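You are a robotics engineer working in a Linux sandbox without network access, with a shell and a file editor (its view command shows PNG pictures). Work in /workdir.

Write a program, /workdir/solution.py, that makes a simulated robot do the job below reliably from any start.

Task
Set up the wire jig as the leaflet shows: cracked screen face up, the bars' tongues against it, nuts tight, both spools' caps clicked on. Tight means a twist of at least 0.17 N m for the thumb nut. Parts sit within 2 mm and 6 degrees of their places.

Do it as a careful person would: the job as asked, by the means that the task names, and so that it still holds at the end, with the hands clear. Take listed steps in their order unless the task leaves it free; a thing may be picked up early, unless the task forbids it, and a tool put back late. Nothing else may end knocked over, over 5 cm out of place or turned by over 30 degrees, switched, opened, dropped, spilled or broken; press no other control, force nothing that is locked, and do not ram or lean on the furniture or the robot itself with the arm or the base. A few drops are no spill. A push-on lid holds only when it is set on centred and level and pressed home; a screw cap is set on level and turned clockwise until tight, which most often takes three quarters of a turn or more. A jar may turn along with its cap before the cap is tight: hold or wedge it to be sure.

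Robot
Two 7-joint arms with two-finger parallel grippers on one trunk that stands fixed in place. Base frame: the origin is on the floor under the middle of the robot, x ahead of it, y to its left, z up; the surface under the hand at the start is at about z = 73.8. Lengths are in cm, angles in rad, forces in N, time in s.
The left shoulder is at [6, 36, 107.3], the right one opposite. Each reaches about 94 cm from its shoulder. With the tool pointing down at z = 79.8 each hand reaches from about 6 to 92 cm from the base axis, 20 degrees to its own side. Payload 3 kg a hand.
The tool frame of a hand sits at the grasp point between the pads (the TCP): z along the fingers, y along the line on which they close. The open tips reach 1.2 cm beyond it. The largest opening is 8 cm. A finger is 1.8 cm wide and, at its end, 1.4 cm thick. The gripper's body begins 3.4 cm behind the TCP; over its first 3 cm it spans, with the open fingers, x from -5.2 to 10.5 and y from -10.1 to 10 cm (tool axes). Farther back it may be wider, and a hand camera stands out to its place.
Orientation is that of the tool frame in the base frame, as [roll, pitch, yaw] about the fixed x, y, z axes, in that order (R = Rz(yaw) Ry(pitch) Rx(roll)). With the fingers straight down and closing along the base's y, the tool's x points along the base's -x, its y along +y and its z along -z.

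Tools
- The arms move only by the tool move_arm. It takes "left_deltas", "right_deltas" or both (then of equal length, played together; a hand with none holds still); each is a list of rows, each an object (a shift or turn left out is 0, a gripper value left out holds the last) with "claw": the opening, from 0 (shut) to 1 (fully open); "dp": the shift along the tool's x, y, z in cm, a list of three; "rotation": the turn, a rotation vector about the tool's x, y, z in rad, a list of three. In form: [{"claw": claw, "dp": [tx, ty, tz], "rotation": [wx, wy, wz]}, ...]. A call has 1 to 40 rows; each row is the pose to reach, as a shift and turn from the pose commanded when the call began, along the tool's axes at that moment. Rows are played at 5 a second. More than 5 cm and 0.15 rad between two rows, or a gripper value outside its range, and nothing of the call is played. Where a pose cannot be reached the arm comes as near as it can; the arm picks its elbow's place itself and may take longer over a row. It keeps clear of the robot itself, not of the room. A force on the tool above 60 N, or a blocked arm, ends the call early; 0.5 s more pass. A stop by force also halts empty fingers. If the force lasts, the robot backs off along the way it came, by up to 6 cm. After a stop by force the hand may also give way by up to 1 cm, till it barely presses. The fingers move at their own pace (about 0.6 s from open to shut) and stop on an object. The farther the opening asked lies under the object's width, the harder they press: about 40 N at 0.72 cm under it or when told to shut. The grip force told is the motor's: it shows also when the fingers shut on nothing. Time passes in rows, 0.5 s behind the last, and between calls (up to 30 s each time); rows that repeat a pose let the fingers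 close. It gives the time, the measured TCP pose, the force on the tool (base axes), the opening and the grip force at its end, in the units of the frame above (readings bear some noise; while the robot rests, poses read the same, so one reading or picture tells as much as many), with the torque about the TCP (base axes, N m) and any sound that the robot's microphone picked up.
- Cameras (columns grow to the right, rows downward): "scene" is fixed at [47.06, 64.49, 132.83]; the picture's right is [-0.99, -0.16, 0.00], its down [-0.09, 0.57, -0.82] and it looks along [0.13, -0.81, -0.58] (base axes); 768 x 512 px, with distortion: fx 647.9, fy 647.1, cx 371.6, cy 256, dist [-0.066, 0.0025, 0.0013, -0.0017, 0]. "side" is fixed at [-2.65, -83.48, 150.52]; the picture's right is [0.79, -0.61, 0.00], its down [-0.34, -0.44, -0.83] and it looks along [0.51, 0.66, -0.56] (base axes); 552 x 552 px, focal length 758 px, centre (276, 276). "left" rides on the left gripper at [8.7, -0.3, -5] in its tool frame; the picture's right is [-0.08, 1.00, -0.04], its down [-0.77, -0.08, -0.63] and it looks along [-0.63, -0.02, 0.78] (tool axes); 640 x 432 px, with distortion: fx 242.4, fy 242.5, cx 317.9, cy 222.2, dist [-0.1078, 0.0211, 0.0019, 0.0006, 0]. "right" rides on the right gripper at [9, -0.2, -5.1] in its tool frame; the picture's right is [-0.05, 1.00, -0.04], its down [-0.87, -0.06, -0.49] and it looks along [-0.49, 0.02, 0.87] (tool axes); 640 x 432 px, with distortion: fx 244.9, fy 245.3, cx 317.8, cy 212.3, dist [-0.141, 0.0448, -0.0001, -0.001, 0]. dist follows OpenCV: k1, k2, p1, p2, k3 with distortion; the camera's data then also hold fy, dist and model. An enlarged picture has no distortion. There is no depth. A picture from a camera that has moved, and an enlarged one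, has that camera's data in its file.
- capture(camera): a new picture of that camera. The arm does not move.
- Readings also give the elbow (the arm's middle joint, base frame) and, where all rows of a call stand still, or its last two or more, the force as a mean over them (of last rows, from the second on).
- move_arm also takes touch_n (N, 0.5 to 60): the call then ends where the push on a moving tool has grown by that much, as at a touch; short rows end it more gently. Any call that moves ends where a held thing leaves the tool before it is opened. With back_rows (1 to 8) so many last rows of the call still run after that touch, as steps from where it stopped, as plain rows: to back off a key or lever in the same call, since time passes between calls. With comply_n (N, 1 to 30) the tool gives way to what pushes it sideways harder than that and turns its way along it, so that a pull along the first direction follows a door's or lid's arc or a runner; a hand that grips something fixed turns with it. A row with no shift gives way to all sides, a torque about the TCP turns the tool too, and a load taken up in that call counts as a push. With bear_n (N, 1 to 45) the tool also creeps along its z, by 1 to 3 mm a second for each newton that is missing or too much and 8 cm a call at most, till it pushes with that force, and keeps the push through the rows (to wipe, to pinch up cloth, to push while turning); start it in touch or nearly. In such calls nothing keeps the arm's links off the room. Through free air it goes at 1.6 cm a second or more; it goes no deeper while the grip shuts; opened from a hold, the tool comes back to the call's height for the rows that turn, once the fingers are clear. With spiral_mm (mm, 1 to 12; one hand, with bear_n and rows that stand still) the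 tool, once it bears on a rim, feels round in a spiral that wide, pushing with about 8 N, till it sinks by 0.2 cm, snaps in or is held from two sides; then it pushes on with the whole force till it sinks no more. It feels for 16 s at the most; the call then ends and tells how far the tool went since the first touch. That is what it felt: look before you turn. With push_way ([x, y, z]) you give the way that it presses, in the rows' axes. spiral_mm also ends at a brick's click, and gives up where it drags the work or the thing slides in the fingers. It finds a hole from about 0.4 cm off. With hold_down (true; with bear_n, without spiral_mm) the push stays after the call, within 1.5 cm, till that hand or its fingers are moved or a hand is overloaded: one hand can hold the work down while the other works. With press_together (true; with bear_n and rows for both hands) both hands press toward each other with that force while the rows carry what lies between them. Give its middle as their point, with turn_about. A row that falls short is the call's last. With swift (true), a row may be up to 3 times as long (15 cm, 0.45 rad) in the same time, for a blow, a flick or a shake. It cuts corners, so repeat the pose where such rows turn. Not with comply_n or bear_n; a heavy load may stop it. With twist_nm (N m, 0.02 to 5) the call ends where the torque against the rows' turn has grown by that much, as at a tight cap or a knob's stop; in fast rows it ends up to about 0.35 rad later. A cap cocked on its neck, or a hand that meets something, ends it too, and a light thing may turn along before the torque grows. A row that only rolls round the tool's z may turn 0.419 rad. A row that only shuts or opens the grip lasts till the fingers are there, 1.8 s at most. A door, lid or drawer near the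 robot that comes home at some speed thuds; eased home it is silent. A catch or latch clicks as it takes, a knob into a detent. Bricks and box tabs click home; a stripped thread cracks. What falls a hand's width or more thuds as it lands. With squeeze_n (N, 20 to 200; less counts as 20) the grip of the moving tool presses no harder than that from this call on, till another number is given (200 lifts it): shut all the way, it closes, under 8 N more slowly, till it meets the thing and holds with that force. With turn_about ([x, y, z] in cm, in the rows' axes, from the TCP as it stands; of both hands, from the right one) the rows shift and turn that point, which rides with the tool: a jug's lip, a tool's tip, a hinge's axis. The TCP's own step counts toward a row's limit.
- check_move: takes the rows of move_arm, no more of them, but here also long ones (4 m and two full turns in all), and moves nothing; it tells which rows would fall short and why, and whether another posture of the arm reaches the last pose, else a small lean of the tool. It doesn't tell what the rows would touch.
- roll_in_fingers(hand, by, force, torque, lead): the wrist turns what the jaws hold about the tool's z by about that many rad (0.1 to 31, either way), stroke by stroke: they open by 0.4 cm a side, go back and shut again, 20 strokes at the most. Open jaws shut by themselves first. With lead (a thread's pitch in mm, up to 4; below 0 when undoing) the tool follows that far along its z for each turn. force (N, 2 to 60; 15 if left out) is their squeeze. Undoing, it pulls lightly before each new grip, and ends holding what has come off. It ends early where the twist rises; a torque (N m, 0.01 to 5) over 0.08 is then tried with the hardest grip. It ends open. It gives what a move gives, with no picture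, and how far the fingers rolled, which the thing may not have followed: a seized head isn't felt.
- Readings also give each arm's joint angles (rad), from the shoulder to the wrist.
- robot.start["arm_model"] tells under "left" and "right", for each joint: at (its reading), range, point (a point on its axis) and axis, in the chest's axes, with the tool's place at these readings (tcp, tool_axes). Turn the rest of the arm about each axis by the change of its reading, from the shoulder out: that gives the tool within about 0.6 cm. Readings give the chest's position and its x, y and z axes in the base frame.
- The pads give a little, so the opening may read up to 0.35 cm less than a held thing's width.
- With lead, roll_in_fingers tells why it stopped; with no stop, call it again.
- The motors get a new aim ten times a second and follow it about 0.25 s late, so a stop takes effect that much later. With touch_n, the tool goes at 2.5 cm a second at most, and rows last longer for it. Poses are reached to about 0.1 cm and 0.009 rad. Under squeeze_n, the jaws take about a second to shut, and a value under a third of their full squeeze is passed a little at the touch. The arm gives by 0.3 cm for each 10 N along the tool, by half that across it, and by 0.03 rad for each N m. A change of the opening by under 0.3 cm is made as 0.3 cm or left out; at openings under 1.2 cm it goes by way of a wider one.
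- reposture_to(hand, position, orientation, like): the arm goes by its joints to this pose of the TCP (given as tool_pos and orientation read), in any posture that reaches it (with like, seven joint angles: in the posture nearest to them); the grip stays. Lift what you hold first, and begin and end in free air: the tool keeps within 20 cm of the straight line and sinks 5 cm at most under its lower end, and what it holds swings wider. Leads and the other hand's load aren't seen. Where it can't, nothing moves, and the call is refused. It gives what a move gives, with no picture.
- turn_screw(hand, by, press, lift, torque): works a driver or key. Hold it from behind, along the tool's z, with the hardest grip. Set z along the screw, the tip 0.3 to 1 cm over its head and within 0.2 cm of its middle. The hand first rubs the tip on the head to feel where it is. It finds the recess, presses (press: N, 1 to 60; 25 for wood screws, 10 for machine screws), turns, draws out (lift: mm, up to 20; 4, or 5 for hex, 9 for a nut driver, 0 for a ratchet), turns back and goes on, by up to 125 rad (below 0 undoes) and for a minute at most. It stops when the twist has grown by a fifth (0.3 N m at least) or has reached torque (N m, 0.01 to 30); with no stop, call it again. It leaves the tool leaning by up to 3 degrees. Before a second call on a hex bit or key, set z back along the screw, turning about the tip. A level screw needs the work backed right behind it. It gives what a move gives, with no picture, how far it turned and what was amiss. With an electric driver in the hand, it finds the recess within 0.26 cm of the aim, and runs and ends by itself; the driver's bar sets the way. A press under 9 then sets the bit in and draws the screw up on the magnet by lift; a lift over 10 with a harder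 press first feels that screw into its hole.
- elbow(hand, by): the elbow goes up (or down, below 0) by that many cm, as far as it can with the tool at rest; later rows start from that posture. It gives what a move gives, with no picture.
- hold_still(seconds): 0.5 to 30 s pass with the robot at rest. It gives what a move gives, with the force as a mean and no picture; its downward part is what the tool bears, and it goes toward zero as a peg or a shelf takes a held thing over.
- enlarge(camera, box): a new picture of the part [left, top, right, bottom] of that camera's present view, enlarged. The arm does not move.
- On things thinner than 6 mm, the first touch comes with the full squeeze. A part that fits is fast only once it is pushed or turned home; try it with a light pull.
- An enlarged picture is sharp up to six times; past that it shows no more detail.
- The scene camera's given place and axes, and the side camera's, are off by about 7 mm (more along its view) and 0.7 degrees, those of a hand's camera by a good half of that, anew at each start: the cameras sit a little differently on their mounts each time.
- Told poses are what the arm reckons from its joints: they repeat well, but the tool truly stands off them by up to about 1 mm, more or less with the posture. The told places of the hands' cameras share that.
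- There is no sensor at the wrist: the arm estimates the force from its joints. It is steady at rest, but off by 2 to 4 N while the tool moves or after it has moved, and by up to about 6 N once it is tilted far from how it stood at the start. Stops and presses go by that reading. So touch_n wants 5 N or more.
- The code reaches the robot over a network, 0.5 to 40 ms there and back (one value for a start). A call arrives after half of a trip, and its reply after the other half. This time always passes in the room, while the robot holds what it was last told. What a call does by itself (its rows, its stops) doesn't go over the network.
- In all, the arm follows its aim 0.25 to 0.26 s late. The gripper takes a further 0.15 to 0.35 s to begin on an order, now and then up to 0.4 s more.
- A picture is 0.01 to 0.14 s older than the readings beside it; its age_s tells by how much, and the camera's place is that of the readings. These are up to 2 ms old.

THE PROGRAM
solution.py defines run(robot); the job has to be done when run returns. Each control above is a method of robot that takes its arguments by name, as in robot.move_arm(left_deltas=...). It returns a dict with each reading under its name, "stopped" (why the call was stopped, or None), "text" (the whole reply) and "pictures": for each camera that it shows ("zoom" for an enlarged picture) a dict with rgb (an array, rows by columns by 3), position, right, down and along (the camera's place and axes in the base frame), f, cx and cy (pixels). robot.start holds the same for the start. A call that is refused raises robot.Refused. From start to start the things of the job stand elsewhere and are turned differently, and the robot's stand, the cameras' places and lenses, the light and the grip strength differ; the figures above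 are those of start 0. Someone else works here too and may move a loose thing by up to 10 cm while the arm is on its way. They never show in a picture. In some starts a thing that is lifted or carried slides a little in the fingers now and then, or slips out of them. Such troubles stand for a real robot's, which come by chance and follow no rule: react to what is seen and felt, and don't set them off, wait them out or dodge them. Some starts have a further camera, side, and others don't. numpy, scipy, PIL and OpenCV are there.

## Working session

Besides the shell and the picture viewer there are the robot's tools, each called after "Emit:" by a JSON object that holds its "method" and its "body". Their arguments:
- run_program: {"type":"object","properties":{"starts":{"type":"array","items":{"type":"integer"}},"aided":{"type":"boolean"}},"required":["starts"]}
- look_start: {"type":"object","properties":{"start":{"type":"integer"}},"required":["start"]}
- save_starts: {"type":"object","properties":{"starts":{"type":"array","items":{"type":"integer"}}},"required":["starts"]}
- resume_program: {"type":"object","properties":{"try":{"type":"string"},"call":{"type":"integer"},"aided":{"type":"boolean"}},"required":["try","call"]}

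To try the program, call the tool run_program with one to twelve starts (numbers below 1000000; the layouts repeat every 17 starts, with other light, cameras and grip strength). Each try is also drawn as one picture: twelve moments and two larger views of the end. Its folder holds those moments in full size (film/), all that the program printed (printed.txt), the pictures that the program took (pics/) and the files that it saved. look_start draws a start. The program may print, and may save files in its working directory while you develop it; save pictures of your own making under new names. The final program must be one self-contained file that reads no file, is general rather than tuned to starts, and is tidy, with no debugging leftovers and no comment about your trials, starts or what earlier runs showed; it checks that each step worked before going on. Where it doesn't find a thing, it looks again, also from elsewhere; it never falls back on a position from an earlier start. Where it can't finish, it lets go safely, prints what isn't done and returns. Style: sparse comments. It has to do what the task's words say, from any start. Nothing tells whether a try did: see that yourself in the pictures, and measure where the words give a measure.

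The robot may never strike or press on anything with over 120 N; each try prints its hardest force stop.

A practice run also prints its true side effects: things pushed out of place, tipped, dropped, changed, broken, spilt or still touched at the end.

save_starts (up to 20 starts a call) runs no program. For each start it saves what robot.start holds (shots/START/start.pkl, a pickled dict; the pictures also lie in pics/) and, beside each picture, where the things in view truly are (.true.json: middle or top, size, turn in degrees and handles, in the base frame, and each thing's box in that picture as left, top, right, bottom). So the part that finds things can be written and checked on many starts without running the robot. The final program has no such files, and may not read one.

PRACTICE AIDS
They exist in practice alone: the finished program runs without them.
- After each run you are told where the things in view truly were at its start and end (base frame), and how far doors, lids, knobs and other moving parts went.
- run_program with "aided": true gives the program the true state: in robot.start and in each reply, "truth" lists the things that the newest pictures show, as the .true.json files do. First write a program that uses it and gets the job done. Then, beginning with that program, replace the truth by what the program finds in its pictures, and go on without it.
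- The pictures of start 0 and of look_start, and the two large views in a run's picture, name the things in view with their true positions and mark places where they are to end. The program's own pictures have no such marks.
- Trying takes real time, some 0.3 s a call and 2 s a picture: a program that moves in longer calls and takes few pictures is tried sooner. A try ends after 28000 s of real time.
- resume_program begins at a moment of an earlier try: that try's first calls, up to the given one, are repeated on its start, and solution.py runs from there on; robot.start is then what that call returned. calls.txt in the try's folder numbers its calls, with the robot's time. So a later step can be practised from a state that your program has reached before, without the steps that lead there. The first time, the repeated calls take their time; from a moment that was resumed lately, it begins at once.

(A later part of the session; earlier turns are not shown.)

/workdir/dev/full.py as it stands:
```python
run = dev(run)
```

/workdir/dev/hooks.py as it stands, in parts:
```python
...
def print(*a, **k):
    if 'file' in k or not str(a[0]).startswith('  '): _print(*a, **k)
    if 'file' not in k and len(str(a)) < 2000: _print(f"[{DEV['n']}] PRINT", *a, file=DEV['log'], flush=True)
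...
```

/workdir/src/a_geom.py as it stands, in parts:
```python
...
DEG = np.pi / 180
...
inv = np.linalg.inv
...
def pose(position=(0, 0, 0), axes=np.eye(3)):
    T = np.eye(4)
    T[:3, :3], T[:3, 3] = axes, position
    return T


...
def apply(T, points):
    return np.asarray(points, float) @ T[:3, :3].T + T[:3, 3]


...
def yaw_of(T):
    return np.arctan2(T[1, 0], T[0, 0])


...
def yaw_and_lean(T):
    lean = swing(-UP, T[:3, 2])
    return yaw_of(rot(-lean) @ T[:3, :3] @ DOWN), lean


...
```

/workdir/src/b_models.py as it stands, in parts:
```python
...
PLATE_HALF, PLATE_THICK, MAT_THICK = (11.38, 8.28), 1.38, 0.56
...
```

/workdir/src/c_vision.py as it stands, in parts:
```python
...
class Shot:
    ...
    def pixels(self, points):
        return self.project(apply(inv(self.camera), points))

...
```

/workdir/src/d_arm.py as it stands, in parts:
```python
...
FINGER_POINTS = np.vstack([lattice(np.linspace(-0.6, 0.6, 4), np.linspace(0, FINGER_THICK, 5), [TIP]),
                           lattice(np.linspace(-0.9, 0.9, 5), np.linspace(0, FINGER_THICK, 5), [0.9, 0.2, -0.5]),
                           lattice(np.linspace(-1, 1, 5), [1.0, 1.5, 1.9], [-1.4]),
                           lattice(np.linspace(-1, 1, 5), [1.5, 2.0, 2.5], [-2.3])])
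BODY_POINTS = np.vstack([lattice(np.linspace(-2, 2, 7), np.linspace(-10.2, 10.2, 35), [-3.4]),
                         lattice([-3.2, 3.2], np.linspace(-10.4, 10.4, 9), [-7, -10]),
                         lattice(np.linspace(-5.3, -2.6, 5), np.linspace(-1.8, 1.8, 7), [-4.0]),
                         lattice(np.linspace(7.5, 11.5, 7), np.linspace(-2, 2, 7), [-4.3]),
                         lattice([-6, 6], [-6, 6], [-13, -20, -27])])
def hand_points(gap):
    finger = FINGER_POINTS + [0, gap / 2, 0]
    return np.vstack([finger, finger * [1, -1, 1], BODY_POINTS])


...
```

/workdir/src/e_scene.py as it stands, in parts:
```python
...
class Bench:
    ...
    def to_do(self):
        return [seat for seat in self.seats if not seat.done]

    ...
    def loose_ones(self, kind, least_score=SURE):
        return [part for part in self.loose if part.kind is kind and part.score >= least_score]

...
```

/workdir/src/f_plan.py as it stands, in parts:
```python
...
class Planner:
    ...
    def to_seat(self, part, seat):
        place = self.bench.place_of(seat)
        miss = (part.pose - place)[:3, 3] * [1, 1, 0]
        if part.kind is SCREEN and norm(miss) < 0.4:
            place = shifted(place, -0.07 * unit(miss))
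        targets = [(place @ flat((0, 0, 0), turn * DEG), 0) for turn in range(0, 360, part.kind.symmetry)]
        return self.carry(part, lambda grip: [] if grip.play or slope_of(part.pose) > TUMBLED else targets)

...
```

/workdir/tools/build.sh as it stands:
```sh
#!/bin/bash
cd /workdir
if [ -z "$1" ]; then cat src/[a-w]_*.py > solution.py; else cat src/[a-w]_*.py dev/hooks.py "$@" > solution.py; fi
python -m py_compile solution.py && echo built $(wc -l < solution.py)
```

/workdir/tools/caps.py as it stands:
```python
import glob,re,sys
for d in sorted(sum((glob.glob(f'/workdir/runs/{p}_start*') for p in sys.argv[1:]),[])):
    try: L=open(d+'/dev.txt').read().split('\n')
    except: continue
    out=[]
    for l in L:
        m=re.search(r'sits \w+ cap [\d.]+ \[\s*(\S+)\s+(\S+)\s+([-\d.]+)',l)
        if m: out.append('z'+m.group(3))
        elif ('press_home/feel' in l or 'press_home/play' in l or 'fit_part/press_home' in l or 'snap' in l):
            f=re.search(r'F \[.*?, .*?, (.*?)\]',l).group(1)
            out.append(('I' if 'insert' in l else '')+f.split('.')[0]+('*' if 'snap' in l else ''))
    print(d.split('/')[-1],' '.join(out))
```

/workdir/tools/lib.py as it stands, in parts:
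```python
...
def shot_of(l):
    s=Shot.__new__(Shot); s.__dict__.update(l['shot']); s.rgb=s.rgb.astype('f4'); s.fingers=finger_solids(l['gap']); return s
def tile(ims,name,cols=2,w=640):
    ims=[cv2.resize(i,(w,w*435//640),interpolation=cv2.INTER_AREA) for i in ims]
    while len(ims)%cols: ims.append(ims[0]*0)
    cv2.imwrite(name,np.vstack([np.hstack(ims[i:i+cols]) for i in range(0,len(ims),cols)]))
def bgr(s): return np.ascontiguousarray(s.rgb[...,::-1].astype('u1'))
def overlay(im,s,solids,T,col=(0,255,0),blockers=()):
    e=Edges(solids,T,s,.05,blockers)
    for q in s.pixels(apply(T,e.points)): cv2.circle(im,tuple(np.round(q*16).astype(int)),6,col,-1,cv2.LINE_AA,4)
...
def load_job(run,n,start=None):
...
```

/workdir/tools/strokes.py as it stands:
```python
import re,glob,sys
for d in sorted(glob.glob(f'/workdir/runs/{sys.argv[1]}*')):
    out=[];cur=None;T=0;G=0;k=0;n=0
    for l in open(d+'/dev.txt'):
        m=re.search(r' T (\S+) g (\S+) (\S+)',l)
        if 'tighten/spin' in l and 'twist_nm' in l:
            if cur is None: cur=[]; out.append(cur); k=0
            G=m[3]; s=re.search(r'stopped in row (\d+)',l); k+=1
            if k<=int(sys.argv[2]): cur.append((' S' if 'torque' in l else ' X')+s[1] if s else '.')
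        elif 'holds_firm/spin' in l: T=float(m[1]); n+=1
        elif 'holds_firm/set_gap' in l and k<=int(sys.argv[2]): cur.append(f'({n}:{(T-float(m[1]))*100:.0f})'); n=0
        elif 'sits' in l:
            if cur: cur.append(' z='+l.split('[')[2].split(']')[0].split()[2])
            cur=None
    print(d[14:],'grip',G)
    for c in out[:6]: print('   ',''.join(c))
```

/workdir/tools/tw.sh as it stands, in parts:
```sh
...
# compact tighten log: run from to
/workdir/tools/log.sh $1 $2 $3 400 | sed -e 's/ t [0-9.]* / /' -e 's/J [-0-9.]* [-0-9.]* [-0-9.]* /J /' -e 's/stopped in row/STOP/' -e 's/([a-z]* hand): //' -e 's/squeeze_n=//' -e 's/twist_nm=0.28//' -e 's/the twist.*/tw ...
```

```bash
cd /workdir && cat > tmp/t9.py <<'E'
exec(open('tools/lib.py').read())
for run,n in (('031_start3405',714),('031_start3403',545),('031_start3400',530),('031_start3401',301)):
    j=load_job(run,n); b=j.bench; seat=b.to_do()[0]
    for part in b.loose_ones(seat.kind):
        t=time.time(); p=j.planner.to_seat(part,seat)
        tip=apply(p.grip.pose,FINGER_POINTS)[:,2].min()
        print(run,seat.label,part.pose[:3,3],f'mat {b.mat[2,3]:.2f} cost {p.cost:.1f} tip {tip:.2f} pitch {np.arctan2(p.grip.pose[2,0],-p.grip.pose[2,2])/DEG:.0f} {time.time()-t:.1f}s')
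E
python tmp/t9.py; tools/build.sh dev/full.py
```

```text
031_start3405 near cap [ 35.099 -34.324  73.997] mat 74.54 cost 2.9 tip 0.75 pitch 0 2.2s
031_start3403 near cap [ 40.345 -14.185  74.585] mat 75.12 cost 0.8 tip 0.42 pitch 0 2.3s
031_start3400 far cap [ 48.397 -20.558  74.343] mat 74.34 cost 0.4 tip 0.45 pitch 0 1.9s
031_start3401 near left nut [ 71.794 -24.178  75.207] mat 75.21 cost 2.4 tip 0.46 pitch -16 0.5s
031_start3401 near left nut [ 81.049 -16.796  75.231] mat 75.21 cost 2.3 tip 0.46 pitch -16 0.3s
031_start3401 near left nut [ 79.734 -21.732  75.209] mat 75.21 cost 2.3 tip 0.46 pitch -16 0.4s
built 1681
```

Emit:
{"method": "run_program", "body": {"starts": [3412,3413,3414,3415,3416,5101,5105,5107,5109,5113,5114,5115]}}

```text
start 3412: the program ran to its end; ended at 1127 s after 638 calls; force stops 0; side effects: none; picture: runs/035_start3412/film.png
truly, at the start (base frame, cm): cracked screen middle [48.0, -11.1, 75.1], turned 160.0 degrees; clamp bar middle [68.8, 4.1, 74.7], turned -77.0 degrees; clamp bar middle [64.2, 7.3, 74.7], turned 78.0 degrees; clamp bar middle [59.5, 5.6, 74.7], turned -119.0 degrees; clamp bar middle [55.5, 10.3, 74.7], turned 100.0 degrees; wire spool middle [46.8, -26.4, 74.9], turned 82.0 degrees; wire spool middle [52.7, -33.8, 74.9], turned 56.0 degrees; thumb nut middle [68.3, -28.3, 74.9], turned -5.0 degrees; thumb nut middle [62.8, -36.3, 74.9], turned -94.0 degrees; thumb nut middle [54.9, -29.1, 74.9], turned -51.0 degrees; thumb nut middle [58.2, -39.2, 74.9], turned 25.0 degrees; spindle cap middle [44.6, -20.6, 75.0], turned 156.0 degrees; spindle cap middle [40.5, -31.9, 75.0], turned 143.0 degrees; spray bottle middle [65.5, -57.3, 79.0], turned -94.0 degrees; spray cap middle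 [60.7, -61.1, 75.2], turned 63.0 degrees; wire jig plate middle [62.7, -12.4, 76.2], turned -97.0 degrees
truly, at the end (base frame, cm): cracked screen middle [62.8, -12.4, 76.1], turned -7.0 degrees; clamp bar middle [59.7, -20.3, 76.1], turned -97.0 degrees; clamp bar middle [61.6, -4.0, 76.1], turned 83.0 degrees; clamp bar middle [64.1, -20.8, 76.1], turned -97.0 degrees; clamp bar middle [66.0, -4.5, 76.1], turned 83.0 degrees; wire spool middle [68.8, -13.0, 76.5], turned 35.0 degrees; wire spool middle [57.0, -11.7, 76.5], turned 42.0 degrees; thumb nut middle [66.1, -3.9, 77.2], turned -51.0 degrees; thumb nut middle [61.7, -3.4, 77.2], turned 158.0 degrees; thumb nut middle [64.0, -21.4, 77.2], turned -113.0 degrees; thumb nut middle [59.7, -20.9, 77.2], turned -84.0 degrees; spindle cap middle [57.0, -11.7, 77.9], turned 170.0 degrees; spindle cap middle [68.7, -13.1, 77.9], turned 158.0 degrees; spray bottle middle [65.5, -57.3, 79.0], turned -94.0 degrees; spray cap middle [60.7, -61.1, 75.2], turned 63.0 degrees
Trouble: the bar is no longer where it lay
The wire jig is set up.

start 3413: the program ran to its end; ended at 1024 s after 567 calls; force stops 0; side effects: none; picture: runs/035_start3413/film.png
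truly, at the start (base frame, cm): cracked screen middle [61.6, -0.4, 75.4], turned 3.0 degrees; clamp bar middle [81.8, 17.9, 75.1], turned 123.0 degrees; clamp bar middle [73.8, 18.0, 75.1], turned -63.0 degrees; clamp bar middle [67.9, 19.5, 75.1], turned 99.0 degrees; clamp bar middle [62.7, 13.1, 75.1], turned -148.0 degrees; wire spool middle [60.8, -15.3, 75.2], turned -173.0 degrees; wire spool middle [64.2, -26.4, 75.2], turned 62.0 degrees; thumb nut middle [84.8, -15.0, 75.3], turned -141.0 degrees; thumb nut middle [85.3, -25.3, 75.3], turned -127.0 degrees; thumb nut middle [71.0, -16.0, 75.3], turned 98.0 degrees; thumb nut middle [71.8, -27.0, 75.3], turned -37.0 degrees; spindle cap middle [56.9, -18.5, 75.4], turned 149.0 degrees; spindle cap middle [57.0, -26.1, 75.4], turned -144.0 degrees; spray bottle middle [59.3, -43.4, 78.7], turned -171.0 degrees; cotton bud pot middle [70.9, -47.3, 78.8], turned -24.0 degrees; jig board middle [70.6, -0.7, 74.7], turned -90.0 degrees
truly, at the end (base frame, cm): cracked screen middle [76.7, -0.8, 76.5], turned 0.0 degrees; clamp bar middle [74.5, 7.5, 76.4], turned 90.0 degrees; clamp bar middle [74.6, -9.0, 76.4], turned -90.0 degrees; clamp bar middle [78.9, 7.5, 76.4], turned 90.0 degrees; clamp bar middle [78.9, -9.1, 76.4], turned -89.0 degrees; wire spool middle [82.6, -0.7, 76.9], turned -52.0 degrees; wire spool middle [70.8, -0.8, 76.9], turned 33.0 degrees; thumb nut middle [74.5, -9.6, 77.6], turned -88.0 degrees; thumb nut middle [74.5, 8.1, 77.6], turned -67.0 degrees; thumb nut middle [78.9, 8.1, 77.6], turned 138.0 degrees; thumb nut middle [79.0, -9.6, 77.6], turned 96.0 degrees; spindle cap middle [82.7, -0.8, 78.3], turned -106.0 degrees; spindle cap middle [70.7, -0.8, 78.3], turned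 -113.0 degrees; spray bottle middle [59.3, -43.4, 78.7], turned -171.0 degrees; cotton bud pot middle [70.9, -47.3, 78.8], turned -24.0 degrees
The wire jig is set up.

start 3414: the program ran to its end; ended at 1432 s after 766 calls; force stops 0; side effects: none; picture: runs/035_start3414/film.png
truly, at the start (base frame, cm): cracked screen middle [63.9, -1.5, 74.9], turned 0.0 degrees; clamp bar middle [90.3, 19.8, 74.4], turned -147.0 degrees; clamp bar middle [75.3, 18.7, 74.5], turned -54.0 degrees; clamp bar middle [72.5, 14.3, 74.5], turned -178.0 degrees; clamp bar middle [67.7, 21.1, 74.5], turned 80.0 degrees; wire spool middle [71.4, -17.0, 74.7], turned 75.0 degrees; wire spool middle [67.9, -24.8, 74.7], turned -161.0 degrees; thumb nut middle [85.7, -16.6, 74.7], turned -4.0 degrees; thumb nut middle [84.0, -20.8, 74.7], turned 24.0 degrees; thumb nut middle [78.2, -16.6, 74.7], turned 117.0 degrees; thumb nut middle [76.7, -23.3, 74.7], turned -133.0 degrees; spindle cap middle [59.7, -11.6, 74.8], turned -43.0 degrees; spindle cap middle [60.6, -23.0, 74.8], turned 94.0 degrees; solvent bottle middle [63.3, -46.0, 80.6], turned 143.0 degrees; jig board middle [73.6, -1.4, 74.1], turned -90.0 degrees; wire jig plate middle [79.7, -1.4, 76.0], turned -90.0 degrees
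truly, at the end (base frame, cm): cracked screen middle [76.2, -1.3, 75.9], turned 1.0 degrees; clamp bar middle [74.1, -9.8, 75.9], turned -87.0 degrees; clamp bar middle [78.7, -9.6, 75.9], turned -89.0 degrees; clamp bar middle [73.8, 7.1, 75.9], turned 92.0 degrees; clamp bar middle [78.3, 7.1, 75.9], turned 91.0 degrees; wire spool middle [70.2, -1.5, 76.3], turned 47.0 degrees; wire spool middle [82.3, -1.2, 76.3], turned -160.0 degrees; thumb nut middle [74.2, -10.4, 77.1], turned 82.0 degrees; thumb nut middle [78.2, 7.7, 77.1], turned 102.0 degrees; thumb nut middle [78.7, -10.3, 77.1], turned -136.0 degrees; thumb nut middle [73.8, 7.6, 77.1], turned -80.0 degrees; spindle cap middle [82.3, -1.2, 77.8], turned -85.0 degrees; spindle cap middle [70.2, -1.5, 77.8], turned 94.0 degrees; solvent bottle middle [63.3, -46.0, 80.6], turned 143.0 degrees
Trouble: the screen does not sit right
Trouble: the fingers met something on their way down
The wire jig is set up.

start 3415: the program ran to its end; ended at 1279 s after 724 calls; force stops 0; side effects: none; picture: runs/035_start3415/film.png
truly, at the start (base frame, cm): cracked screen middle [61.8, 12.7, 75.3], turned 20.0 degrees; clamp bar middle [78.7, 33.8, 75.0], turned 154.0 degrees; clamp bar middle [74.5, 30.9, 75.0], turned 49.0 degrees; clamp bar middle [67.7, 30.9, 75.0], turned 56.0 degrees; clamp bar middle [61.3, 36.0, 75.0], turned -116.0 degrees; wire spool middle [70.4, -2.1, 75.2], turned 56.0 degrees; wire spool middle [71.9, -11.7, 75.2], turned -145.0 degrees; thumb nut middle [80.5, -1.8, 75.2], turned -111.0 degrees; thumb nut middle [81.6, -14.5, 75.2], turned 152.0 degrees; thumb nut middle [76.9, -1.6, 75.2], turned -15.0 degrees; thumb nut middle [79.4, -7.3, 75.2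], turned 149.0 degrees; spindle cap middle [57.8, 0.6, 75.3], turned -159.0 degrees; spindle cap middle [59.9, -15.4, 75.3], turned 167.0 degrees; solvent bottle middle [76.3, -30.3, 81.1], turned 26.0 degrees; spray cap middle [84.5, -34.9, 75.4], turned 118.0 degrees; spray bottle middle [91.5, -32.3, 79.0], turned -37.0 degrees
truly, at the end (base frame, cm): cracked screen middle [74.2, 12.9, 76.4], turned 4.0 degrees; clamp bar middle [71.4, 21.1, 76.4], turned 94.0 degrees; clamp bar middle [75.8, 21.3, 76.4], turned 94.0 degrees; clamp bar middle [72.5, 4.4, 76.4], turned -86.0 degrees; clamp bar middle [76.9, 4.7, 76.4], turned -86.0 degrees; wire spool middle [80.1, 13.3, 76.8], turned 99.0 degrees; wire spool middle [68.2, 12.6, 76.8], turned -143.0 degrees; thumb nut middle [71.3, 21.6, 77.5], turned 175.0 degrees; thumb nut middle [72.5, 3.9, 77.5], turned -34.0 degrees; thumb nut middle [75.8, 21.9, 77.5], turned 33.0 degrees; thumb nut middle [77.0, 4.2, 77.5], turned -124.0 degrees; spindle cap middle [68.2, 12.5, 78.2], turned -153.0 degrees; spindle cap middle [80.1, 13.3, 78.2], turned -152.0 degrees
Trouble: the bar is no longer where it lay
Trouble: the bar does not sit right
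Trouble: the plate is no longer where it lay
The wire jig is set up.

start 3416: the program ran to its end; ended at 1141 s after 678 calls; force stops 0; side effects: none; picture: runs/035_start3416/film.png
truly, at the start (base frame, cm): cracked screen middle [51.6, 1.3, 75.5], turned 0.0 degrees; clamp bar middle [72.9, 22.6, 75.2], turned -81.0 degrees; clamp bar middle [65.8, 21.9, 75.2], turned 167.0 degrees; clamp bar middle [63.6, 17.8, 75.2], turned -77.0 degrees; clamp bar middle [55.3, 15.3, 75.2], turned 96.0 degrees; wire spool middle [52.2, -17.6, 75.3], turned 15.0 degrees; wire spool middle [53.0, -23.6, 75.3], turned 72.0 degrees; thumb nut middle [73.8, -17.9, 75.4], turned 84.0 degrees; thumb nut middle [73.7, -28.2, 75.4], turned 21.0 degrees; thumb nut middle [63.5, -17.9, 75.4], turned -16.0 degrees; thumb nut middle [62.8, -21.7, 75.4], turned -100.0 degrees; spindle cap middle [53.1, -7.3, 75.5], turned 141.0 degrees; spindle cap middle [44.9, -21.6, 75.5], turned 90.0 degrees; cotton bud pot middle [46.0, -39.8, 78.9], turned 45.0 degrees; jig board middle [60.6, 1.5, 74.8], turned -92.0 degrees; spray cap middle [68.0, -49.3, 75.4], turned 61.0 degrees
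truly, at the end (base frame, cm): cracked screen middle [66.8, 1.2, 76.6], turned -2.0 degrees; clamp bar middle [64.3, -7.1, 76.5], turned -93.0 degrees; clamp bar middle [64.9, 9.6, 76.5], turned 88.0 degrees; clamp bar middle [68.7, -7.2, 76.5], turned -92.0 degrees; clamp bar middle [69.3, 9.4, 76.5], turned 88.0 degrees; wire spool middle [72.8, 1.0, 77.0], turned -17.0 degrees; wire spool middle [60.8, 1.4, 77.0], turned 86.0 degrees; thumb nut middle [69.4, 10.0, 77.7], turned -114.0 degrees; thumb nut middle [64.2, -7.6, 77.7], turned -145.0 degrees; thumb nut middle [68.7, -7.8, 77.7], turned 124.0 degrees; thumb nut middle [64.9, 10.2, 77.7], turned -39.0 degrees; spindle cap middle [72.8, 1.0, 78.4], turned 126.0 degrees; spindle cap middle [60.8, 1.4, 78.4], turned 103.0 degrees; cotton bud pot middle [46.0, -39.8, 78.9], turned 45.0 degrees; spray cap middle [68.0, -49.3, 75.4], turned 61.0 degrees
The wire jig is set up.

start 5101: the program ran to its end; ended at 1158 s after 616 calls; force stops 0; side effects: none; picture: runs/035_start5101/film.png
truly, at the start (base frame, cm): cracked screen middle [60.7, 2.1, 76.1], turned 2.0 degrees; clamp bar middle [86.7, 13.1, 75.7], turned -51.0 degrees; clamp bar middle [78.7, 20.6, 75.7], turned 171.0 degrees; clamp bar middle [72.8, 18.2, 75.7], turned 98.0 degrees; clamp bar middle [70.5, 24.9, 75.7], turned -98.0 degrees; wire spool middle [63.1, -14.4, 75.9], turned 167.0 degrees; wire spool middle [58.3, -20.4, 75.9], turned 27.0 degrees; thumb nut middle [81.0, -16.7, 75.9], turned 80.0 degrees; thumb nut middle [79.7, -21.7, 75.9], turned 16.0 degrees; thumb nut middle [72.9, -15.6, 75.9], turned 32.0 degrees; thumb nut middle [71.8, -24.1, 75.9], turned 68.0 degrees; spindle cap middle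 [60.0, -6.5, 76.0], turned -154.0 degrees; spindle cap middle [58.5, -16.0, 76.0], turned 35.0 degrees; spray cap middle [70.4, -50.1, 76.1], turned 53.0 degrees; jig board middle [70.0, 0.9, 75.3], turned -99.0 degrees; swab tube middle [85.7, -45.7, 79.4], turned -92.0 degrees
truly, at the end (base frame, cm): cracked screen middle [76.0, 0.1, 77.1], turned -9.0 degrees; clamp bar middle [72.5, -7.9, 77.1], turned -99.0 degrees; clamp bar middle [75.1, 8.7, 77.1], turned 81.0 degrees; clamp bar middle [79.6, 8.0, 77.1], turned 81.0 degrees; clamp bar middle [77.0, -8.7, 77.1], turned -99.0 degrees; wire spool middle [70.1, 1.0, 77.5], turned -127.0 degrees; wire spool middle [82.0, -0.9, 77.5], turned 78.0 degrees; thumb nut middle [76.9, -9.2, 78.3], turned -107.0 degrees; thumb nut middle [75.2, 9.4, 78.3], turned 112.0 degrees; thumb nut middle [72.4, -8.5, 78.3], turned 110.0 degrees; thumb nut middle [79.7, 8.7, 78.3], turned -150.0 degrees; spindle cap middle [82.0, -0.9, 79.0], turned 151.0 degrees; spindle cap middle [70.0, 1.0, 79.0], turned 50.0 degrees; spray bottle middle [61.6, 45.6, 79.8], turned -174.0 degrees; spray cap middle [70.4, -50.1, 76.1], turned 53.0 degrees
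The wire jig is set up.

start 5105: the program ran to its end; ended at 1238 s after 700 calls; force stops 0; side effects: none; picture: runs/035_start5105/film.png
truly, at the start (base frame, cm): cracked screen middle [47.4, -8.8, 75.4], turned 165.0 degrees; clamp bar middle [75.5, 5.3, 75.0], turned 23.0 degrees; clamp bar middle [66.1, 7.3, 75.1], turned -8.0 degrees; clamp bar middle [60.7, 9.7, 75.1], turned 82.0 degrees; clamp bar middle [53.5, 4.8, 75.1], turned 165.0 degrees; wire spool middle [49.0, -23.3, 75.2], turned -151.0 degrees; wire spool middle [45.5, -36.3, 75.2], turned 16.0 degrees; thumb nut middle [61.5, -25.4, 75.3], turned -115.0 degrees; thumb nut middle [58.8, -31.2, 75.3], turned -162.0 degrees; thumb nut middle [56.6, -25.7, 75.3], turned 55.0 degrees; thumb nut middle [56.1, -37.5, 75.3], turned -120.0 degrees; spindle cap middle [39.3, -24.6, 75.4], turned 77.0 degrees; spindle cap middle [35.2, -34.4, 74.8], turned 87.0 degrees; jig board middle [56.5, -10.1, 74.6], turned -101.0 degrees; wire jig plate middle [62.4, -11.3, 76.5], turned -101.0 degrees; spray cap middle [55.2, -61.5, 75.3], turned 95.0 degrees
truly, at the end (base frame, cm): cracked screen middle [62.5, -11.5, 76.5], turned -11.0 degrees; clamp bar middle [58.7, -19.2, 76.4], turned -101.0 degrees; clamp bar middle [63.0, -20.1, 76.4], turned -101.0 degrees; clamp bar middle [66.2, -3.8, 76.4], turned 79.0 degrees; clamp bar middle [61.9, -2.9, 76.4], turned 79.0 degrees; wire spool middle [68.4, -12.7, 76.9], turned 165.0 degrees; wire spool middle [56.6, -10.3, 76.9], turned 106.0 degrees; thumb nut middle [58.6, -19.8, 77.6], turned 95.0 degrees; thumb nut middle [62.0, -2.3, 77.6], turned 43.0 degrees; thumb nut middle [62.9, -20.6, 77.6], turned -38.0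 degrees; thumb nut middle [66.3, -3.2, 77.6], turned 133.0 degrees; spindle cap middle [68.3, -12.6, 78.3], turned 81.0 degrees; spindle cap middle [56.6, -10.3, 78.3], turned 121.0 degrees; spray cap middle [55.2, -61.5, 75.3], turned 95.0 degrees
Trouble: the nut is no longer where it lay
The wire jig is set up.

start 5107: the program ran to its end; ended at 1504 s after 791 calls; force stops 0; side effects: none; picture: runs/035_start5107/film.png
truly, at the start (base frame, cm): cracked screen middle [59.9, -8.0, 76.0], turned 168.0 degrees; clamp bar middle [87.5, 8.3, 75.7], turned 97.0 degrees; clamp bar middle [79.0, 9.6, 75.7], turned -172.0 degrees; clamp bar middle [72.9, 10.1, 75.7], turned -106.0 degrees; clamp bar middle [64.5, 4.1, 75.7], turned -136.0 degrees; wire spool middle [58.8, -19.5, 75.8], turned -94.0 degrees; wire spool middle [62.0, -34.9, 75.8], turned -99.0 degrees; thumb nut middle [78.6, -30.4, 75.9], turned -28.0 degrees; thumb nut middle [74.3, -31.5, 75.9], turned -118.0 degrees; thumb nut middle [71.5, -25.1, 75.9], turned 32.0 degrees; thumb nut middle [70.5, -35.5, 75.9], turned 12.0 degrees; spindle cap middle [51.4, -28.4, 76.0], turned 170.0 degrees; spindle cap middle [51.4, -34.3, 76.0], turned 54.0 degrees; cotton bud pot middle [51.7, -56.2, 79.4], turned -17.0 degrees; spray cap middle [70.0, -59.3, 76.0], turned 134.0 degrees; jig board middle [69.3, -9.4, 75.3], turned -100.0 degrees
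truly, at the end (base frame, cm): cracked screen middle [72.4, -10.3, 77.1], turned -11.0 degrees; clamp bar middle [68.8, -18.0, 77.0], turned -100.0 degrees; clamp bar middle [73.1, -18.8, 77.0], turned -101.0 degrees; clamp bar middle [71.7, -1.8, 77.0], turned 80.0 degrees; clamp bar middle [76.0, -2.7, 77.0], turned 79.0 degrees; wire spool middle [66.6, -9.2, 77.5], turned -128.0 degrees; wire spool middle [78.2, -11.4, 77.5], turned -113.0 degrees; thumb nut middle [68.6, -18.6, 78.2], turned -136.0 degrees; thumb nut middle [76.1, -2.1, 78.2], turned -180.0 degrees; thumb nut middle [71.8, -1.3, 78.2], turned -93.0 degrees; thumb nut middle [73.0, -19.3, 78.2], turned -68.0 degrees; spindle cap middle [78.2, -11.4, 78.9], turned -171.0 degrees; spindle cap middle [66.6, -9.3, 78.9], turned -167.0 degrees; cotton bud pot middle [51.7, -56.2, 79.4], turned -17.0 degrees
Trouble: the fingers met something on their way down
Trouble: the fingers met something on their way down
Trouble: the bar is no longer where it lay
Trouble: the fingers met something on their way down
The wire jig is set up.

start 5109: the program ran to its end; ended at 1112 s after 602 calls; force stops 0; side effects: none; picture: runs/035_start5109/film.png
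truly, at the start (base frame, cm): cracked screen middle [63.0, 2.1, 74.6], turned -8.0 degrees; clamp bar middle [82.6, 20.3, 74.3], turned -75.0 degrees; clamp bar middle [78.1, 16.2, 74.3], turned -22.0 degrees; clamp bar middle [69.8, 16.4, 74.3], turned 14.0 degrees; clamp bar middle [69.1, 22.3, 74.3], turned 101.0 degrees; wire spool middle [64.9, -13.1, 74.4], turned -85.0 degrees; wire spool middle [63.8, -21.8, 74.4], turned -175.0 degrees; thumb nut middle [78.0, -14.6, 74.4], turned 33.0 degrees; thumb nut middle [81.7, -19.1, 74.4], turned -153.0 degrees; thumb nut middle [71.0, -15.5, 74.4], turned -170.0 degrees; thumb nut middle [72.8, -26.4, 74.4], turned 147.0 degrees; spindle cap middle [60.4, -11.5, 74.5], turned 70.0 degrees; spindle cap middle [60.9, -25.0, 74.5], turned -80.0 degrees; spray can middle [62.1, -46.8, 85.0], turned 155.0 degrees; solvent bottle middle [77.1, -39.6, 80.4], turned 62.0 degrees; jig board middle [71.6, 1.0, 73.8], turned -97.0 degrees
truly, at the end (base frame, cm): cracked screen middle [75.3, 0.5, 75.6], turned -8.0 degrees; clamp bar middle [72.1, -7.2, 75.6], turned -98.0 degrees; clamp bar middle [76.3, -7.8, 75.6], turned -98.0 degrees; clamp bar middle [74.3, 8.8, 75.6], turned 83.0 degrees; clamp bar middle [78.5, 8.2, 75.6], turned 82.0 degrees; wire spool middle [69.6, 1.3, 76.0], turned -33.0 degrees; wire spool middle [81.0, -0.2, 76.0], turned -69.0 degrees; thumb nut middle [74.4, 9.4, 76.7], turned -57.0 degrees; thumb nut middle [72.0, -7.7, 76.7], turned 122.0 degrees; thumb nut middle [78.6, 8.8, 76.7], turned -176.0 degrees; thumb nut middle [76.2, -8.3, 76.7], turned 124.0 degrees; spindle cap middle [81.1, -0.3, 77.4], turned 3.0 degrees; spindle cap middle [69.5, 1.4, 77.4], turned -43.0 degrees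; spray can middle [62.1, -46.8, 85.0], turned 155.0 degrees
The wire jig is set up.

start 5113: the program ran to its end; ended at 1171 s after 632 calls; force stops 0; side effects: none; picture: runs/035_start5113/film.png
truly, at the start (base frame, cm): cracked screen middle [61.6, -0.5, 75.4], turned 3.0 degrees; clamp bar middle [81.8, 17.9, 75.1], turned 123.0 degrees; clamp bar middle [73.8, 18.0, 75.1], turned -63.0 degrees; clamp bar middle [67.9, 19.5, 75.1], turned 99.0 degrees; clamp bar middle [62.7, 13.1, 75.1], turned -148.0 degrees; wire spool middle [60.8, -15.3, 75.2], turned -173.0 degrees; wire spool middle [64.2, -26.4, 75.2], turned 62.0 degrees; thumb nut middle [84.8, -15.0, 75.3], turned -141.0 degrees; thumb nut middle [85.3, -25.3, 75.3], turned -127.0 degrees; thumb nut middle [71.0, -16.0, 75.3], turned 98.0 degrees; thumb nut middle [71.8, -27.0, 75.3], turned -37.0 degrees; spindle cap middle [56.9, -18.6, 75.4], turned 149.0 degrees; spindle cap middle [57.0, -26.1, 75.4], turned -144.0 degrees; spray bottle middle [59.3, -43.4, 78.7], turned -171.0 degrees; cotton bud pot middle [70.9, -47.3, 78.8], turned -24.0 degrees; jig board middle [70.6, -0.8, 74.7], turned -90.0 degrees
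truly, at the end (base frame, cm): cracked screen middle [76.5, -0.9, 76.5], turned 1.0 degrees; clamp bar middle [78.5, 7.4, 76.4], turned 91.0 degrees; clamp bar middle [78.8, -9.1, 76.4], turned -89.0 degrees; clamp bar middle [74.4, -9.2, 76.4], turned -89.0 degrees; clamp bar middle [74.1, 7.4, 76.4], turned 91.0 degrees; wire spool middle [70.5, -1.0, 76.9], turned -128.0 degrees; wire spool middle [82.4, -0.8, 76.9], turned -177.0 degrees; thumb nut middle [74.4, -9.8, 77.6], turned -92.0 degrees; thumb nut middle [74.1, 7.9, 77.6], turned -76.0 degrees; thumb nut middle [78.5, 8.0, 77.6], turned 148.0 degrees; thumb nut middle [78.8, -9.7, 77.6], turned 96.0 degrees; spindle cap middle [70.5, -1.0, 78.3], turned 165.0 degrees; spindle cap middle [82.4, -0.8, 78.3], turned -9.0 degrees; spray bottle middle [59.3, -43.4, 78.7], turned -171.0 degrees; cotton bud pot middle [70.9, -47.3, 78.8], turned -24.0 degrees
Trouble: the bar is no longer where it lay
The wire jig is set up.

start 5114: the program ran to its end; ended at 1277 s after 661 calls; force stops 0; side effects: none; picture: runs/035_start5114/film.png
truly, at the start (base frame, cm): cracked screen middle [63.9, -1.5, 74.9], turned 0.0 degrees; clamp bar middle [90.3, 19.8, 74.4], turned -147.0 degrees; clamp bar middle [75.3, 18.7, 74.5], turned -54.0 degrees; clamp bar middle [72.5, 14.3, 74.5], turned -178.0 degrees; clamp bar middle [67.7, 21.1, 74.5], turned 80.0 degrees; wire spool middle [71.4, -17.0, 74.7], turned 75.0 degrees; wire spool middle [67.9, -24.8, 74.7], turned -161.0 degrees; thumb nut middle [85.7, -16.6, 74.7], turned -4.0 degrees; thumb nut middle [84.0, -20.8, 74.7], turned 24.0 degrees; thumb nut middle [78.2, -16.6, 74.7], turned 117.0 degrees; thumb nut middle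 [76.7, -23.3, 74.7], turned -133.0 degrees; spindle cap middle [59.7, -11.6, 74.8], turned -43.0 degrees; spindle cap middle [60.6, -23.0, 74.8], turned 94.0 degrees; solvent bottle middle [63.3, -46.0, 80.6], turned 143.0 degrees; jig board middle [73.6, -1.4, 74.1], turned -90.0 degrees
truly, at the end (base frame, cm): cracked screen middle [76.1, -1.6, 75.9], turned 0.0 degrees; clamp bar middle [73.8, -10.0, 75.9], turned -91.0 degrees; clamp bar middle [78.3, -10.0, 75.9], turned -91.0 degrees; clamp bar middle [73.9, 6.8, 75.9], turned 90.0 degrees; clamp bar middle [78.4, 6.8, 75.9], turned 90.0 degrees; wire spool middle [82.2, -1.6, 76.3], turned -16.0 degrees; wire spool middle [70.1, -1.5, 76.3], turned 169.0 degrees; thumb nut middle [73.8, -10.5, 77.1], turned 88.0 degrees; thumb nut middle [78.4, 7.4, 77.1], turned 98.0 degrees; thumb nut middle [78.3, -10.5, 77.1], turned -153.0 degrees; thumb nut middle [73.9, 7.4, 77.1], turned -86.0 degrees; spindle cap middle [82.1, -1.6, 77.8], turned -105.0 degrees; spindle cap middle [70.0, -1.5, 77.8], turned 111.0 degrees; solvent bottle middle [63.3, -46.0, 80.6], turned 143.0 degrees
Trouble: the fingers met something on their way down
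The wire jig is set up.

start 5115: the program ran to its end; ended at 1110 s after 616 calls; force stops 0; side effects: none; picture: runs/035_start5115/film.png
truly, at the start (base frame, cm): cracked screen middle [61.8, 12.7, 75.3], turned 20.0 degrees; clamp bar middle [78.7, 33.8, 75.0], turned 154.0 degrees; clamp bar middle [74.5, 30.9, 75.0], turned 49.0 degrees; clamp bar middle [67.7, 30.9, 75.0], turned 56.0 degrees; clamp bar middle [61.3, 36.0, 75.0], turned -116.0 degrees; wire spool middle [70.4, -2.1, 75.2], turned 56.0 degrees; wire spool middle [71.9, -11.7, 75.2], turned -145.0 degrees; thumb nut middle [80.5, -1.8, 75.2], turned -111.0 degrees; thumb nut middle [81.6, -14.5, 75.2], turned 152.0 degrees; thumb nut middle [76.9, -1.6, 75.2], turned -15.0 degrees; thumb nut middle [79.4, -7.3, 75.2], turned 149.0 degrees; spindle cap middle [57.8, 0.6, 75.3], turned -159.0 degrees; spindle cap middle [59.9, -15.4, 75.3], turned 167.0 degrees; solvent bottle middle [76.3, -30.3, 81.1], turned 26.0 degrees; jig board middle [70.9, 13.2, 74.6], turned -83.0 degrees; wire jig plate middle [76.9, 13.9, 76.5], turned -83.0 degrees
truly, at the end (base frame, cm): cracked screen middle [74.2, 13.5, 76.4], turned 6.0 degrees; clamp bar middle [75.5, 22.0, 76.4], turned 97.0 degrees; clamp bar middle [71.1, 21.5, 76.4], turned 97.0 degrees; clamp bar middle [73.0, 5.0, 76.4], turned -84.0 degrees; clamp bar middle [77.4, 5.5, 76.4], turned -84.0 degrees; wire spool middle [80.2, 14.2, 76.8], turned 123.0 degrees; wire spool middle [68.3, 12.9, 76.8], turned -164.0 degrees; thumb nut middle [71.0, 22.1, 77.5], turned 174.0 degrees; thumb nut middle [73.0, 4.5, 77.5], turned -39.0 degrees; thumb nut middle [75.4, 22.6, 77.5], turned 19.0 degrees; thumb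 nut middle [77.4, 5.0, 77.5], turned -123.0 degrees; spindle cap middle [68.3, 12.9, 78.2], turned -144.0 degrees; spindle cap middle [80.2, 14.3, 78.2], turned -180.0 degrees
The wire jig is set up.
```

```bash
cd /workdir; python tools/caps.py 035; python tools/strokes.py 035 20 | grep -o "start[0-9]*\|z=.*" | tr '\n' ' '
```

```text
035_start3412 z0.119 14* z-0.001 z0.18 17 18* z0.038
035_start3413 z0.165 11 15 18 21 25 26* z0.037 z0.167 14 18 22 26 29* z0.055
035_start3414 z0.142 14 17 21 23 26 29 33 36 38* z0.036 z0.16 15 18 24 26 29 35 38 42 44* z0.037
035_start3415 z0.154 10* z0.009 z0.182 11* z0.073
035_start3416 z0.135 13 17 21 25 28 31 34* z0.033 z0.176 17 20 26 29 32 38 41 44* z0.057
035_start5101 z0.163 13 15 19 22 26 29 31 36 38 41* z0.042 z0.174 14 18 22 25 28 33* z0.063
035_start5105 z0.155 13 18 21 27 30 34* z0.039 z0.141 13 18 22 27* z0.015
035_start5107 z0.141 12* z0.044 I2* z0.034 z0.022
035_start5109 z0.174 11 15 18 20 24 27 31 33 36* z0.031 z0.177 11 14 19 22 25 28* z0.092
035_start5113 z0.147 10 14 17 20* z0.04 z0.19 15 18 20 24* z0.057
035_start5114 z0.164 12* z0.025 z0.199 12* z0.06
035_start5115 z0.167 13 17 20 24 27 31 35 38 41* z0.017 z0.136 14 19 22 27 30 34 38 41* z0.019
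start3412 z=0.012 z=0.028 z=0.006 z=0.005 start3413 z=0.019 z=0.023 z=0.01 z=0.003 start3414 z=0.04 z=0.025 z=0.002 z=-0.002 start3415 z=0.018 z=0.018 z=0.042 z=0.013 start3416 z=0.016 z=0.024 z=0.011 z=0.021 start5101 z=0.042 z=0.001 z=0.01 z=0.004 start5105 z=0.014 z=0.011 z=0.035 z=0.01 start5107 z=0.009 z=0.035 z=0.026 z=0.048 start5109 z=0.026 z=0.012 z=-0.001 z=0.022 start5113 z=0.034 z=-0.005 z=0.004 z=-0.007 start5114 z=0.032 z=0.016 z=0.019 z=0.004 start5115 z=0.014 z=-0.022 z=0.03 z=-0.014 
```

```bash
cd /workdir && for s in 5107 3414 5114; do echo == $s; grep -v "fit \[" runs/035_start$s/dev.txt | grep -B5 "PRINT Trouble: the fingers"  | sed 's/ t [0-9.]*//' | cut -c1-190; done; echo == 3415;  grep -v "fit \['plate'\] 0.[0-3]" runs/035_start3415/dev.txt | grep -B14 "PRINT Trouble: the bar does not\|PRINT Trouble: the plate" | sed 's/ t [0-9.]*//' | cut -c1-170
```

```text
== 5107
[105]    part bar 0.96 [64.025  3.637 75.187] d [ 0.024  0.006 -0.012] r [-0.1 -0.3 -0.6] slope 0 1.8
[105] PLAN bar 3.1 right pitch 0 slopes 0 0 w 1.3 at [64.025  3.637 75.187] to [76.044 -1.885 76.557]
[106] straddle/move R1 [63.98, 3.72, 78.8] F [0.7, -0.1, 1.7] T -0.31 g 2.24 0.0 J 0.1 1.0 0.6 -3.0 
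[107] <genexpr>/feel R6 touch_n=8 [63.97, 3.64, 77.75] F [-0.9, 0.6, 1.5] T -0.28 g 2.24 0.1 J 0.1 1.0 0.6 -3.0 stopped in row 6 (right hand): touch
[108] <genexpr>/feel R3 touch_n=8 [63.96, 3.64, 77.75] F [-0.5, 0.1, 2.7] T -0.29 g 2.24 0.2 J 0.1 1.0 0.6 -3.0 stopped in row 3 (right hand): touch
[108] PRINT Trouble: the fingers met something on their way down
--
[143]    part bar 0.95 [64.063  3.665 75.192] d [ 0.04   0.037 -0.013] r [ 0.  -0.  -0.2] slope 0 1.8
[143] PLAN bar 4.4 right pitch 0 slopes 0 0 w 1.3 at [64.063  3.665 75.192] to [76.073 -1.868 76.524]
[144] straddle/move R1 [64.73, 4.26, 78.65] F [0.3, -0.1, 0.8] T -0.06 g 2.24 0.1 J 0.5 0.9 0.1 -3.2 
[145] <genexpr>/feel R5 touch_n=8 [64.65, 4.28, 77.75] F [-0.4, 0.2, 2.1] T -0.18 g 2.24 0.1 J 0.5 0.9 0.1 -3.2 stopped in row 5 (right hand): touch
[146] <genexpr>/feel R3 touch_n=8 [64.66, 4.26, 77.75] F [0.1, 0.9, 1.1] T -0.16 g 2.24 0.0 J 0.5 0.9 0.1 -3.2 stopped in row 3 (right hand): touch
[146] PRINT Trouble: the fingers met something on their way down
--
[685]    part spool 0.90 [ 58.863 -19.444  75.221] d [0.086 0.101 0.018] r [ 0.4  0.1 -4.7] slope 0 1.8
[685] PLAN spool 1.5 left pitch 0 slopes 0 0 w 4.0 at [ 58.863 -19.444  75.221] to [66.551 -9.314 76.807]
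[686] straddle/move L1 [58.93, -19.45, 78.62] F [-0.8, -2.3, -1.0] T 0.05 g 4.9 0.0 J 0.7 1.1 0.1 -0.2 
[687] <genexpr>/feel L6 touch_n=8 [58.87, -19.52, 77.82] F [1.3, -1.0, -0.1] T -0.01 g 4.9 0.1 J 0.7 1.1 0.1 -0.2 stopped in row 5 (left hand): touch
[688] <genexpr>/feel L4 touch_n=8 [58.88, -19.51, 77.82] F [1.6, -1.0, 2.1] T 0.05 g 4.9 0.1 J 0.7 1.1 0.1 -0.2 stopped in row 3 (left hand): touch
[688] PRINT Trouble: the fingers met something on their way down
== 3414
[222]    part bar 0.86 [89.821 19.493 74.006] d [ 0.032 -0.098 -0.085] r [ 4.  -2.6 -1.2] slope 9 1.8
[222] PLAN bar 12.4 left pitch 44 slopes 9 0 w 2.1 at [89.821 19.493 74.006] to [61.63   8.653 74.112]
[223] straddle/move L1 [88.83, 18.94, 77.56] F [1.4, 0.1, -0.7] T -0.2 g 3.02 0.0 J 0.5 1.3 -0.4 -2.4 
[224] <genexpr>/feel L5 touch_n=8 [88.87, 18.86, 75.99] F [1.7, -0.5, 0.7] T -0.07 g 3.02 0.0 J 0.5 1.3 -0.4 -2.4 stopped in row 5 (left hand): touch
[225] <genexpr>/feel L1 touch_n=8 [88.87, 18.85, 75.97] F [-1.2, 1.2, 7.0] T -0.14 g 2.99 0.0 J 0.5 1.3 -0.4 -2.4 
[225] PRINT Trouble: the fingers met something on their way down
== 5114
[171]    part bar 0.86 [89.76  19.514 73.839] d [-0.042  0.098 -0.083] r [ 3.4 -3.4 -1.7] slope 8 1.8
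[171] PLAN bar 12.5 left pitch 44 slopes 8 0 w 2.1 at [89.76  19.514 73.839] to [61.621  8.767 73.95 ]
[172] straddle/move L1 [88.78, 18.8, 77.41] F [-1.1, -1.5, 3.0] T 0.07 g 3.01 0.1 J 0.3 1.2 -0.2 -2.2 
[173] <genexpr>/feel L5 touch_n=8 [88.77, 18.82, 75.76] F [-0.7, -1.4, 3.7] T 0.07 g 3.01 0.0 J 0.3 1.3 -0.2 -2.2 stopped in row 5 (left hand): touch
[174] <genexpr>/feel L1 touch_n=8 [88.77, 18.82, 75.74] F [-3.3, -1.2, 7.7] T -0.01 g 3.01 0.1 J 0.3 1.3 -0.2 -2.2 
[174] PRINT Trouble: the fingers met something on their way down
== 3415
[209]    fit ['bar'] 0.82 [72.721  4.615 78.681] d [ 0.024 -0.349  0.032] r [ 0.2  0.5 -0.1]
[209]    fit ['bar'] 0.41 [72.66   5.314 78.436] d [-0.041  0.349  0.188] r [ 8.   0.8 -0.6]
[209]    fit ['plate'] 0.89 [74.138 13.516 75.769] d [-0.014  0.006 -0.061] r [ 0. -0. -0.]
[210] insert/move L1 [72.69, 4.39, 80.0] F [-0.3, 1.8, -0.2] T 0.23 g 1.29 30.9 J 0.4 0.9 0.0 -1.0 
[211] insert/feel L5 touch_n=6 [72.72, 4.45, 79.14] F [0.4, 0.0, 0.5] T 0.14 g 1.29 31.0 J 0.4 0.9 0.0 -1.0 
[212] insert/feel L12 touch_n=8 [72.73, 4.4, 77.55] F [0.1, 0.2, 1.2] T 0.25 g 1.29 30.6 J 0.4 1.0 0.0 -1.0 stopped in row 12 (left hand): touch
[213] insert/bed_in L6 [72.72, 4.42, 77.41] F [0.4, -1.4, 3.9] T 0.25 g 1.29 30.5 J 0.4 1.0 0.0 -1.0 
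[214] let_go/set_gap L2 [72.58, 4.41, 77.39] F [-4.4, -1.3, 5.0] T 0.12 g 2.13 0.1 J 0.4 1.0 0.0 -1.0 
[215] rise/move L1 [72.71, 4.65, 80.61] F [0.4, -0.1, 0.2] T -0.01 g 2.2 0.1 J 0.4 0.9 0.0 -1.0 
[217]    fit ['plate'] 0.85 [74.282 13.497 75.782] d [ 0.144 -0.019 -0.048] r [ 0.  -0.   0.6]
[217]    sits near right bar 0.66 [-0.03   0.051  0.078] [-0.8 -1.   5.3]
[218] travel/move L9 [73.0, 4.43, 82.08] F [-0.4, 0.5, -0.9] T -0.02 g 3.31 0.0 J 0.5 0.9 -0.1 -0.1 
[220]    fit ['plate'] 0.85 [74.324 13.515 75.804] d [ 0.041  0.018 -0.026] r [ 0.  -0.  -0.1]
[220]    sits near right bar 0.82 [-0.037  0.001  0.159] [-4.   0.3  6.5]
[220] PRINT Trouble: the bar does not sit right
--
[443] insert/move R1 [77.41, 4.88, 80.41] F [-0.1, 0.7, -3.9] T 0.01 g 2.19 31.0 J 0.4 1.1 0.2 -0.0 
[445]    fit ['nut'] 0.90 [77.525  4.952 78.682] d [ 0.001 -0.009 -0.001] r [-0.2 -0.1  0.2]
[445]    fit ['plate'] 0.69 [74.419 13.464 75.803] d [-0.002  0.018 -0.027] r [-0.  0.  0.]
[445]    fit ['plate'] 0.46 [74.313 13.406 75.841] d [ 0.192 -0.039  0.011] r [ 0.  -0.  -0.6]
[445]    fit ['plate'] 0.59 [74.387 13.41  75.827] d [-0.034  0.265 -0.003] r [-0.   0.   0.1]
[445]    fit ['plate'] 0.44 [74.276 13.351 75.861] d [0.155 0.205 0.031] r [ 0.  -0.  -0.5]
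[445]    fit ['plate'] 0.68 [74.421 13.467 75.801] d [ 0.    -0.279 -0.029] r [0. 0. 0.]
[445]    fit ['plate'] 0.42 [74.557 13.588 75.915] d [-0.164 -0.157  0.085] r [-0.  -0.   0.4]
[445]    fit ['plate'] 0.68 [74.426 13.467 75.801] d [-0.295 -0.077 -0.029] r [-0.  0.  2.]
[446] insert/move R1 [77.46, 4.83, 80.3] F [-0.8, 1.1, -3.1] T 0.04 g 2.19 30.5 J 0.4 1.1 0.2 -0.0 
[447] insert/feel R5 touch_n=6 [77.4, 4.8, 79.94] F [-0.8, 1.9, -1.7] T 0.07 g 2.19 31.1 J 0.4 1.1 0.2 -0.0 stopped in row 5 (right hand): touch
[448] insert/spiral R2 bear_n=8 spiral_mm=3 push_way=[ 0.28 -0.02  0.96] [76.83, 4.23, 79.05] F [3.0, 2.4, 6.2] T -0.17 g 2.19 30.9 J 0.4 1.1 0.2 -0.0  the right tool wen
[449] let_go/set_gap R2 [76.83, 4.23, 79.05] F [1.6, 1.2, -1.5] T -0.16 g 3.08 0.0 J 0.4 1.1 0.2 -0.0 
[450] rise/move R1 [76.79, 4.09, 81.91] F [0.1, 0.6, -2.7] T 0.02 g 3.08 0.0 J 0.4 1.1 0.2 -0.0 
[452] PRINT Trouble: the plate is no longer where it lay
```

```bash
cd /workdir && cat > tmp/t10.py <<'E'
exec(open('tools/lib.py').read())
ims=[]
for run,n,a,gap in (('035_start5107',107,1,2.24),('035_start5107',145,1,2.24),('035_start5107',687,0,4.9)):
    j=load_job(run,n); b=j.bench; arm=j.arms[a]; T=arm.aim
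    P=apply(inv(b.plate)@T,hand_points(gap)[:-len(BODY_POINTS)])
    low=P[P[:,2]<P[:,2].min()+1.2]
    d=np.maximum(np.abs(low[:,0])-PLATE_HALF[0]*b.scale,np.abs(low[:,1])-PLATE_HALF[1]*b.scale)
    print(n,T[:3,3],'lowest',P[:,2].min(),'plate dist',d.min(),low[d.argmin()],'yaw rel',(yaw_and_lean(T)[0]-yaw_of(b.plate))/DEG)
    k=max(m for m in j.shots if m<=n); s=shot_of(j.shots[k]); im=bgr(s)
    for q in s.pixels(apply(b.plate,low[low[:,2]<low[:,2].min()+0.5])): cv2.circle(im,tuple(np.round(q).astype(int)),2,(0,0,255),-1)
    overlay(im,s,b.solids['plate'],b.plate); ims.append(im)
tile(ims,'tmp/a.png',2)
E
python tmp/t10.py
```

```text
107 [64.025  3.637 77.77 ] lowest -0.02697295753569584 plate dist 0.09642514520979262 [-11.101  -8.221  -0.027] yaw rel -36.345970623594155
145 [64.702  4.275 77.77 ] lowest 0.005546494357739684 plate dist 0.048862108750959976 [-11.142  -8.174   0.006] yaw rel -36.14471565592781
687 [ 58.863 -19.444  77.82 ] lowest 0.05781187147857225 plate dist 0.005980682926102432 [ 9.539 -8.131  0.398] yaw rel 40.32898246149133
```

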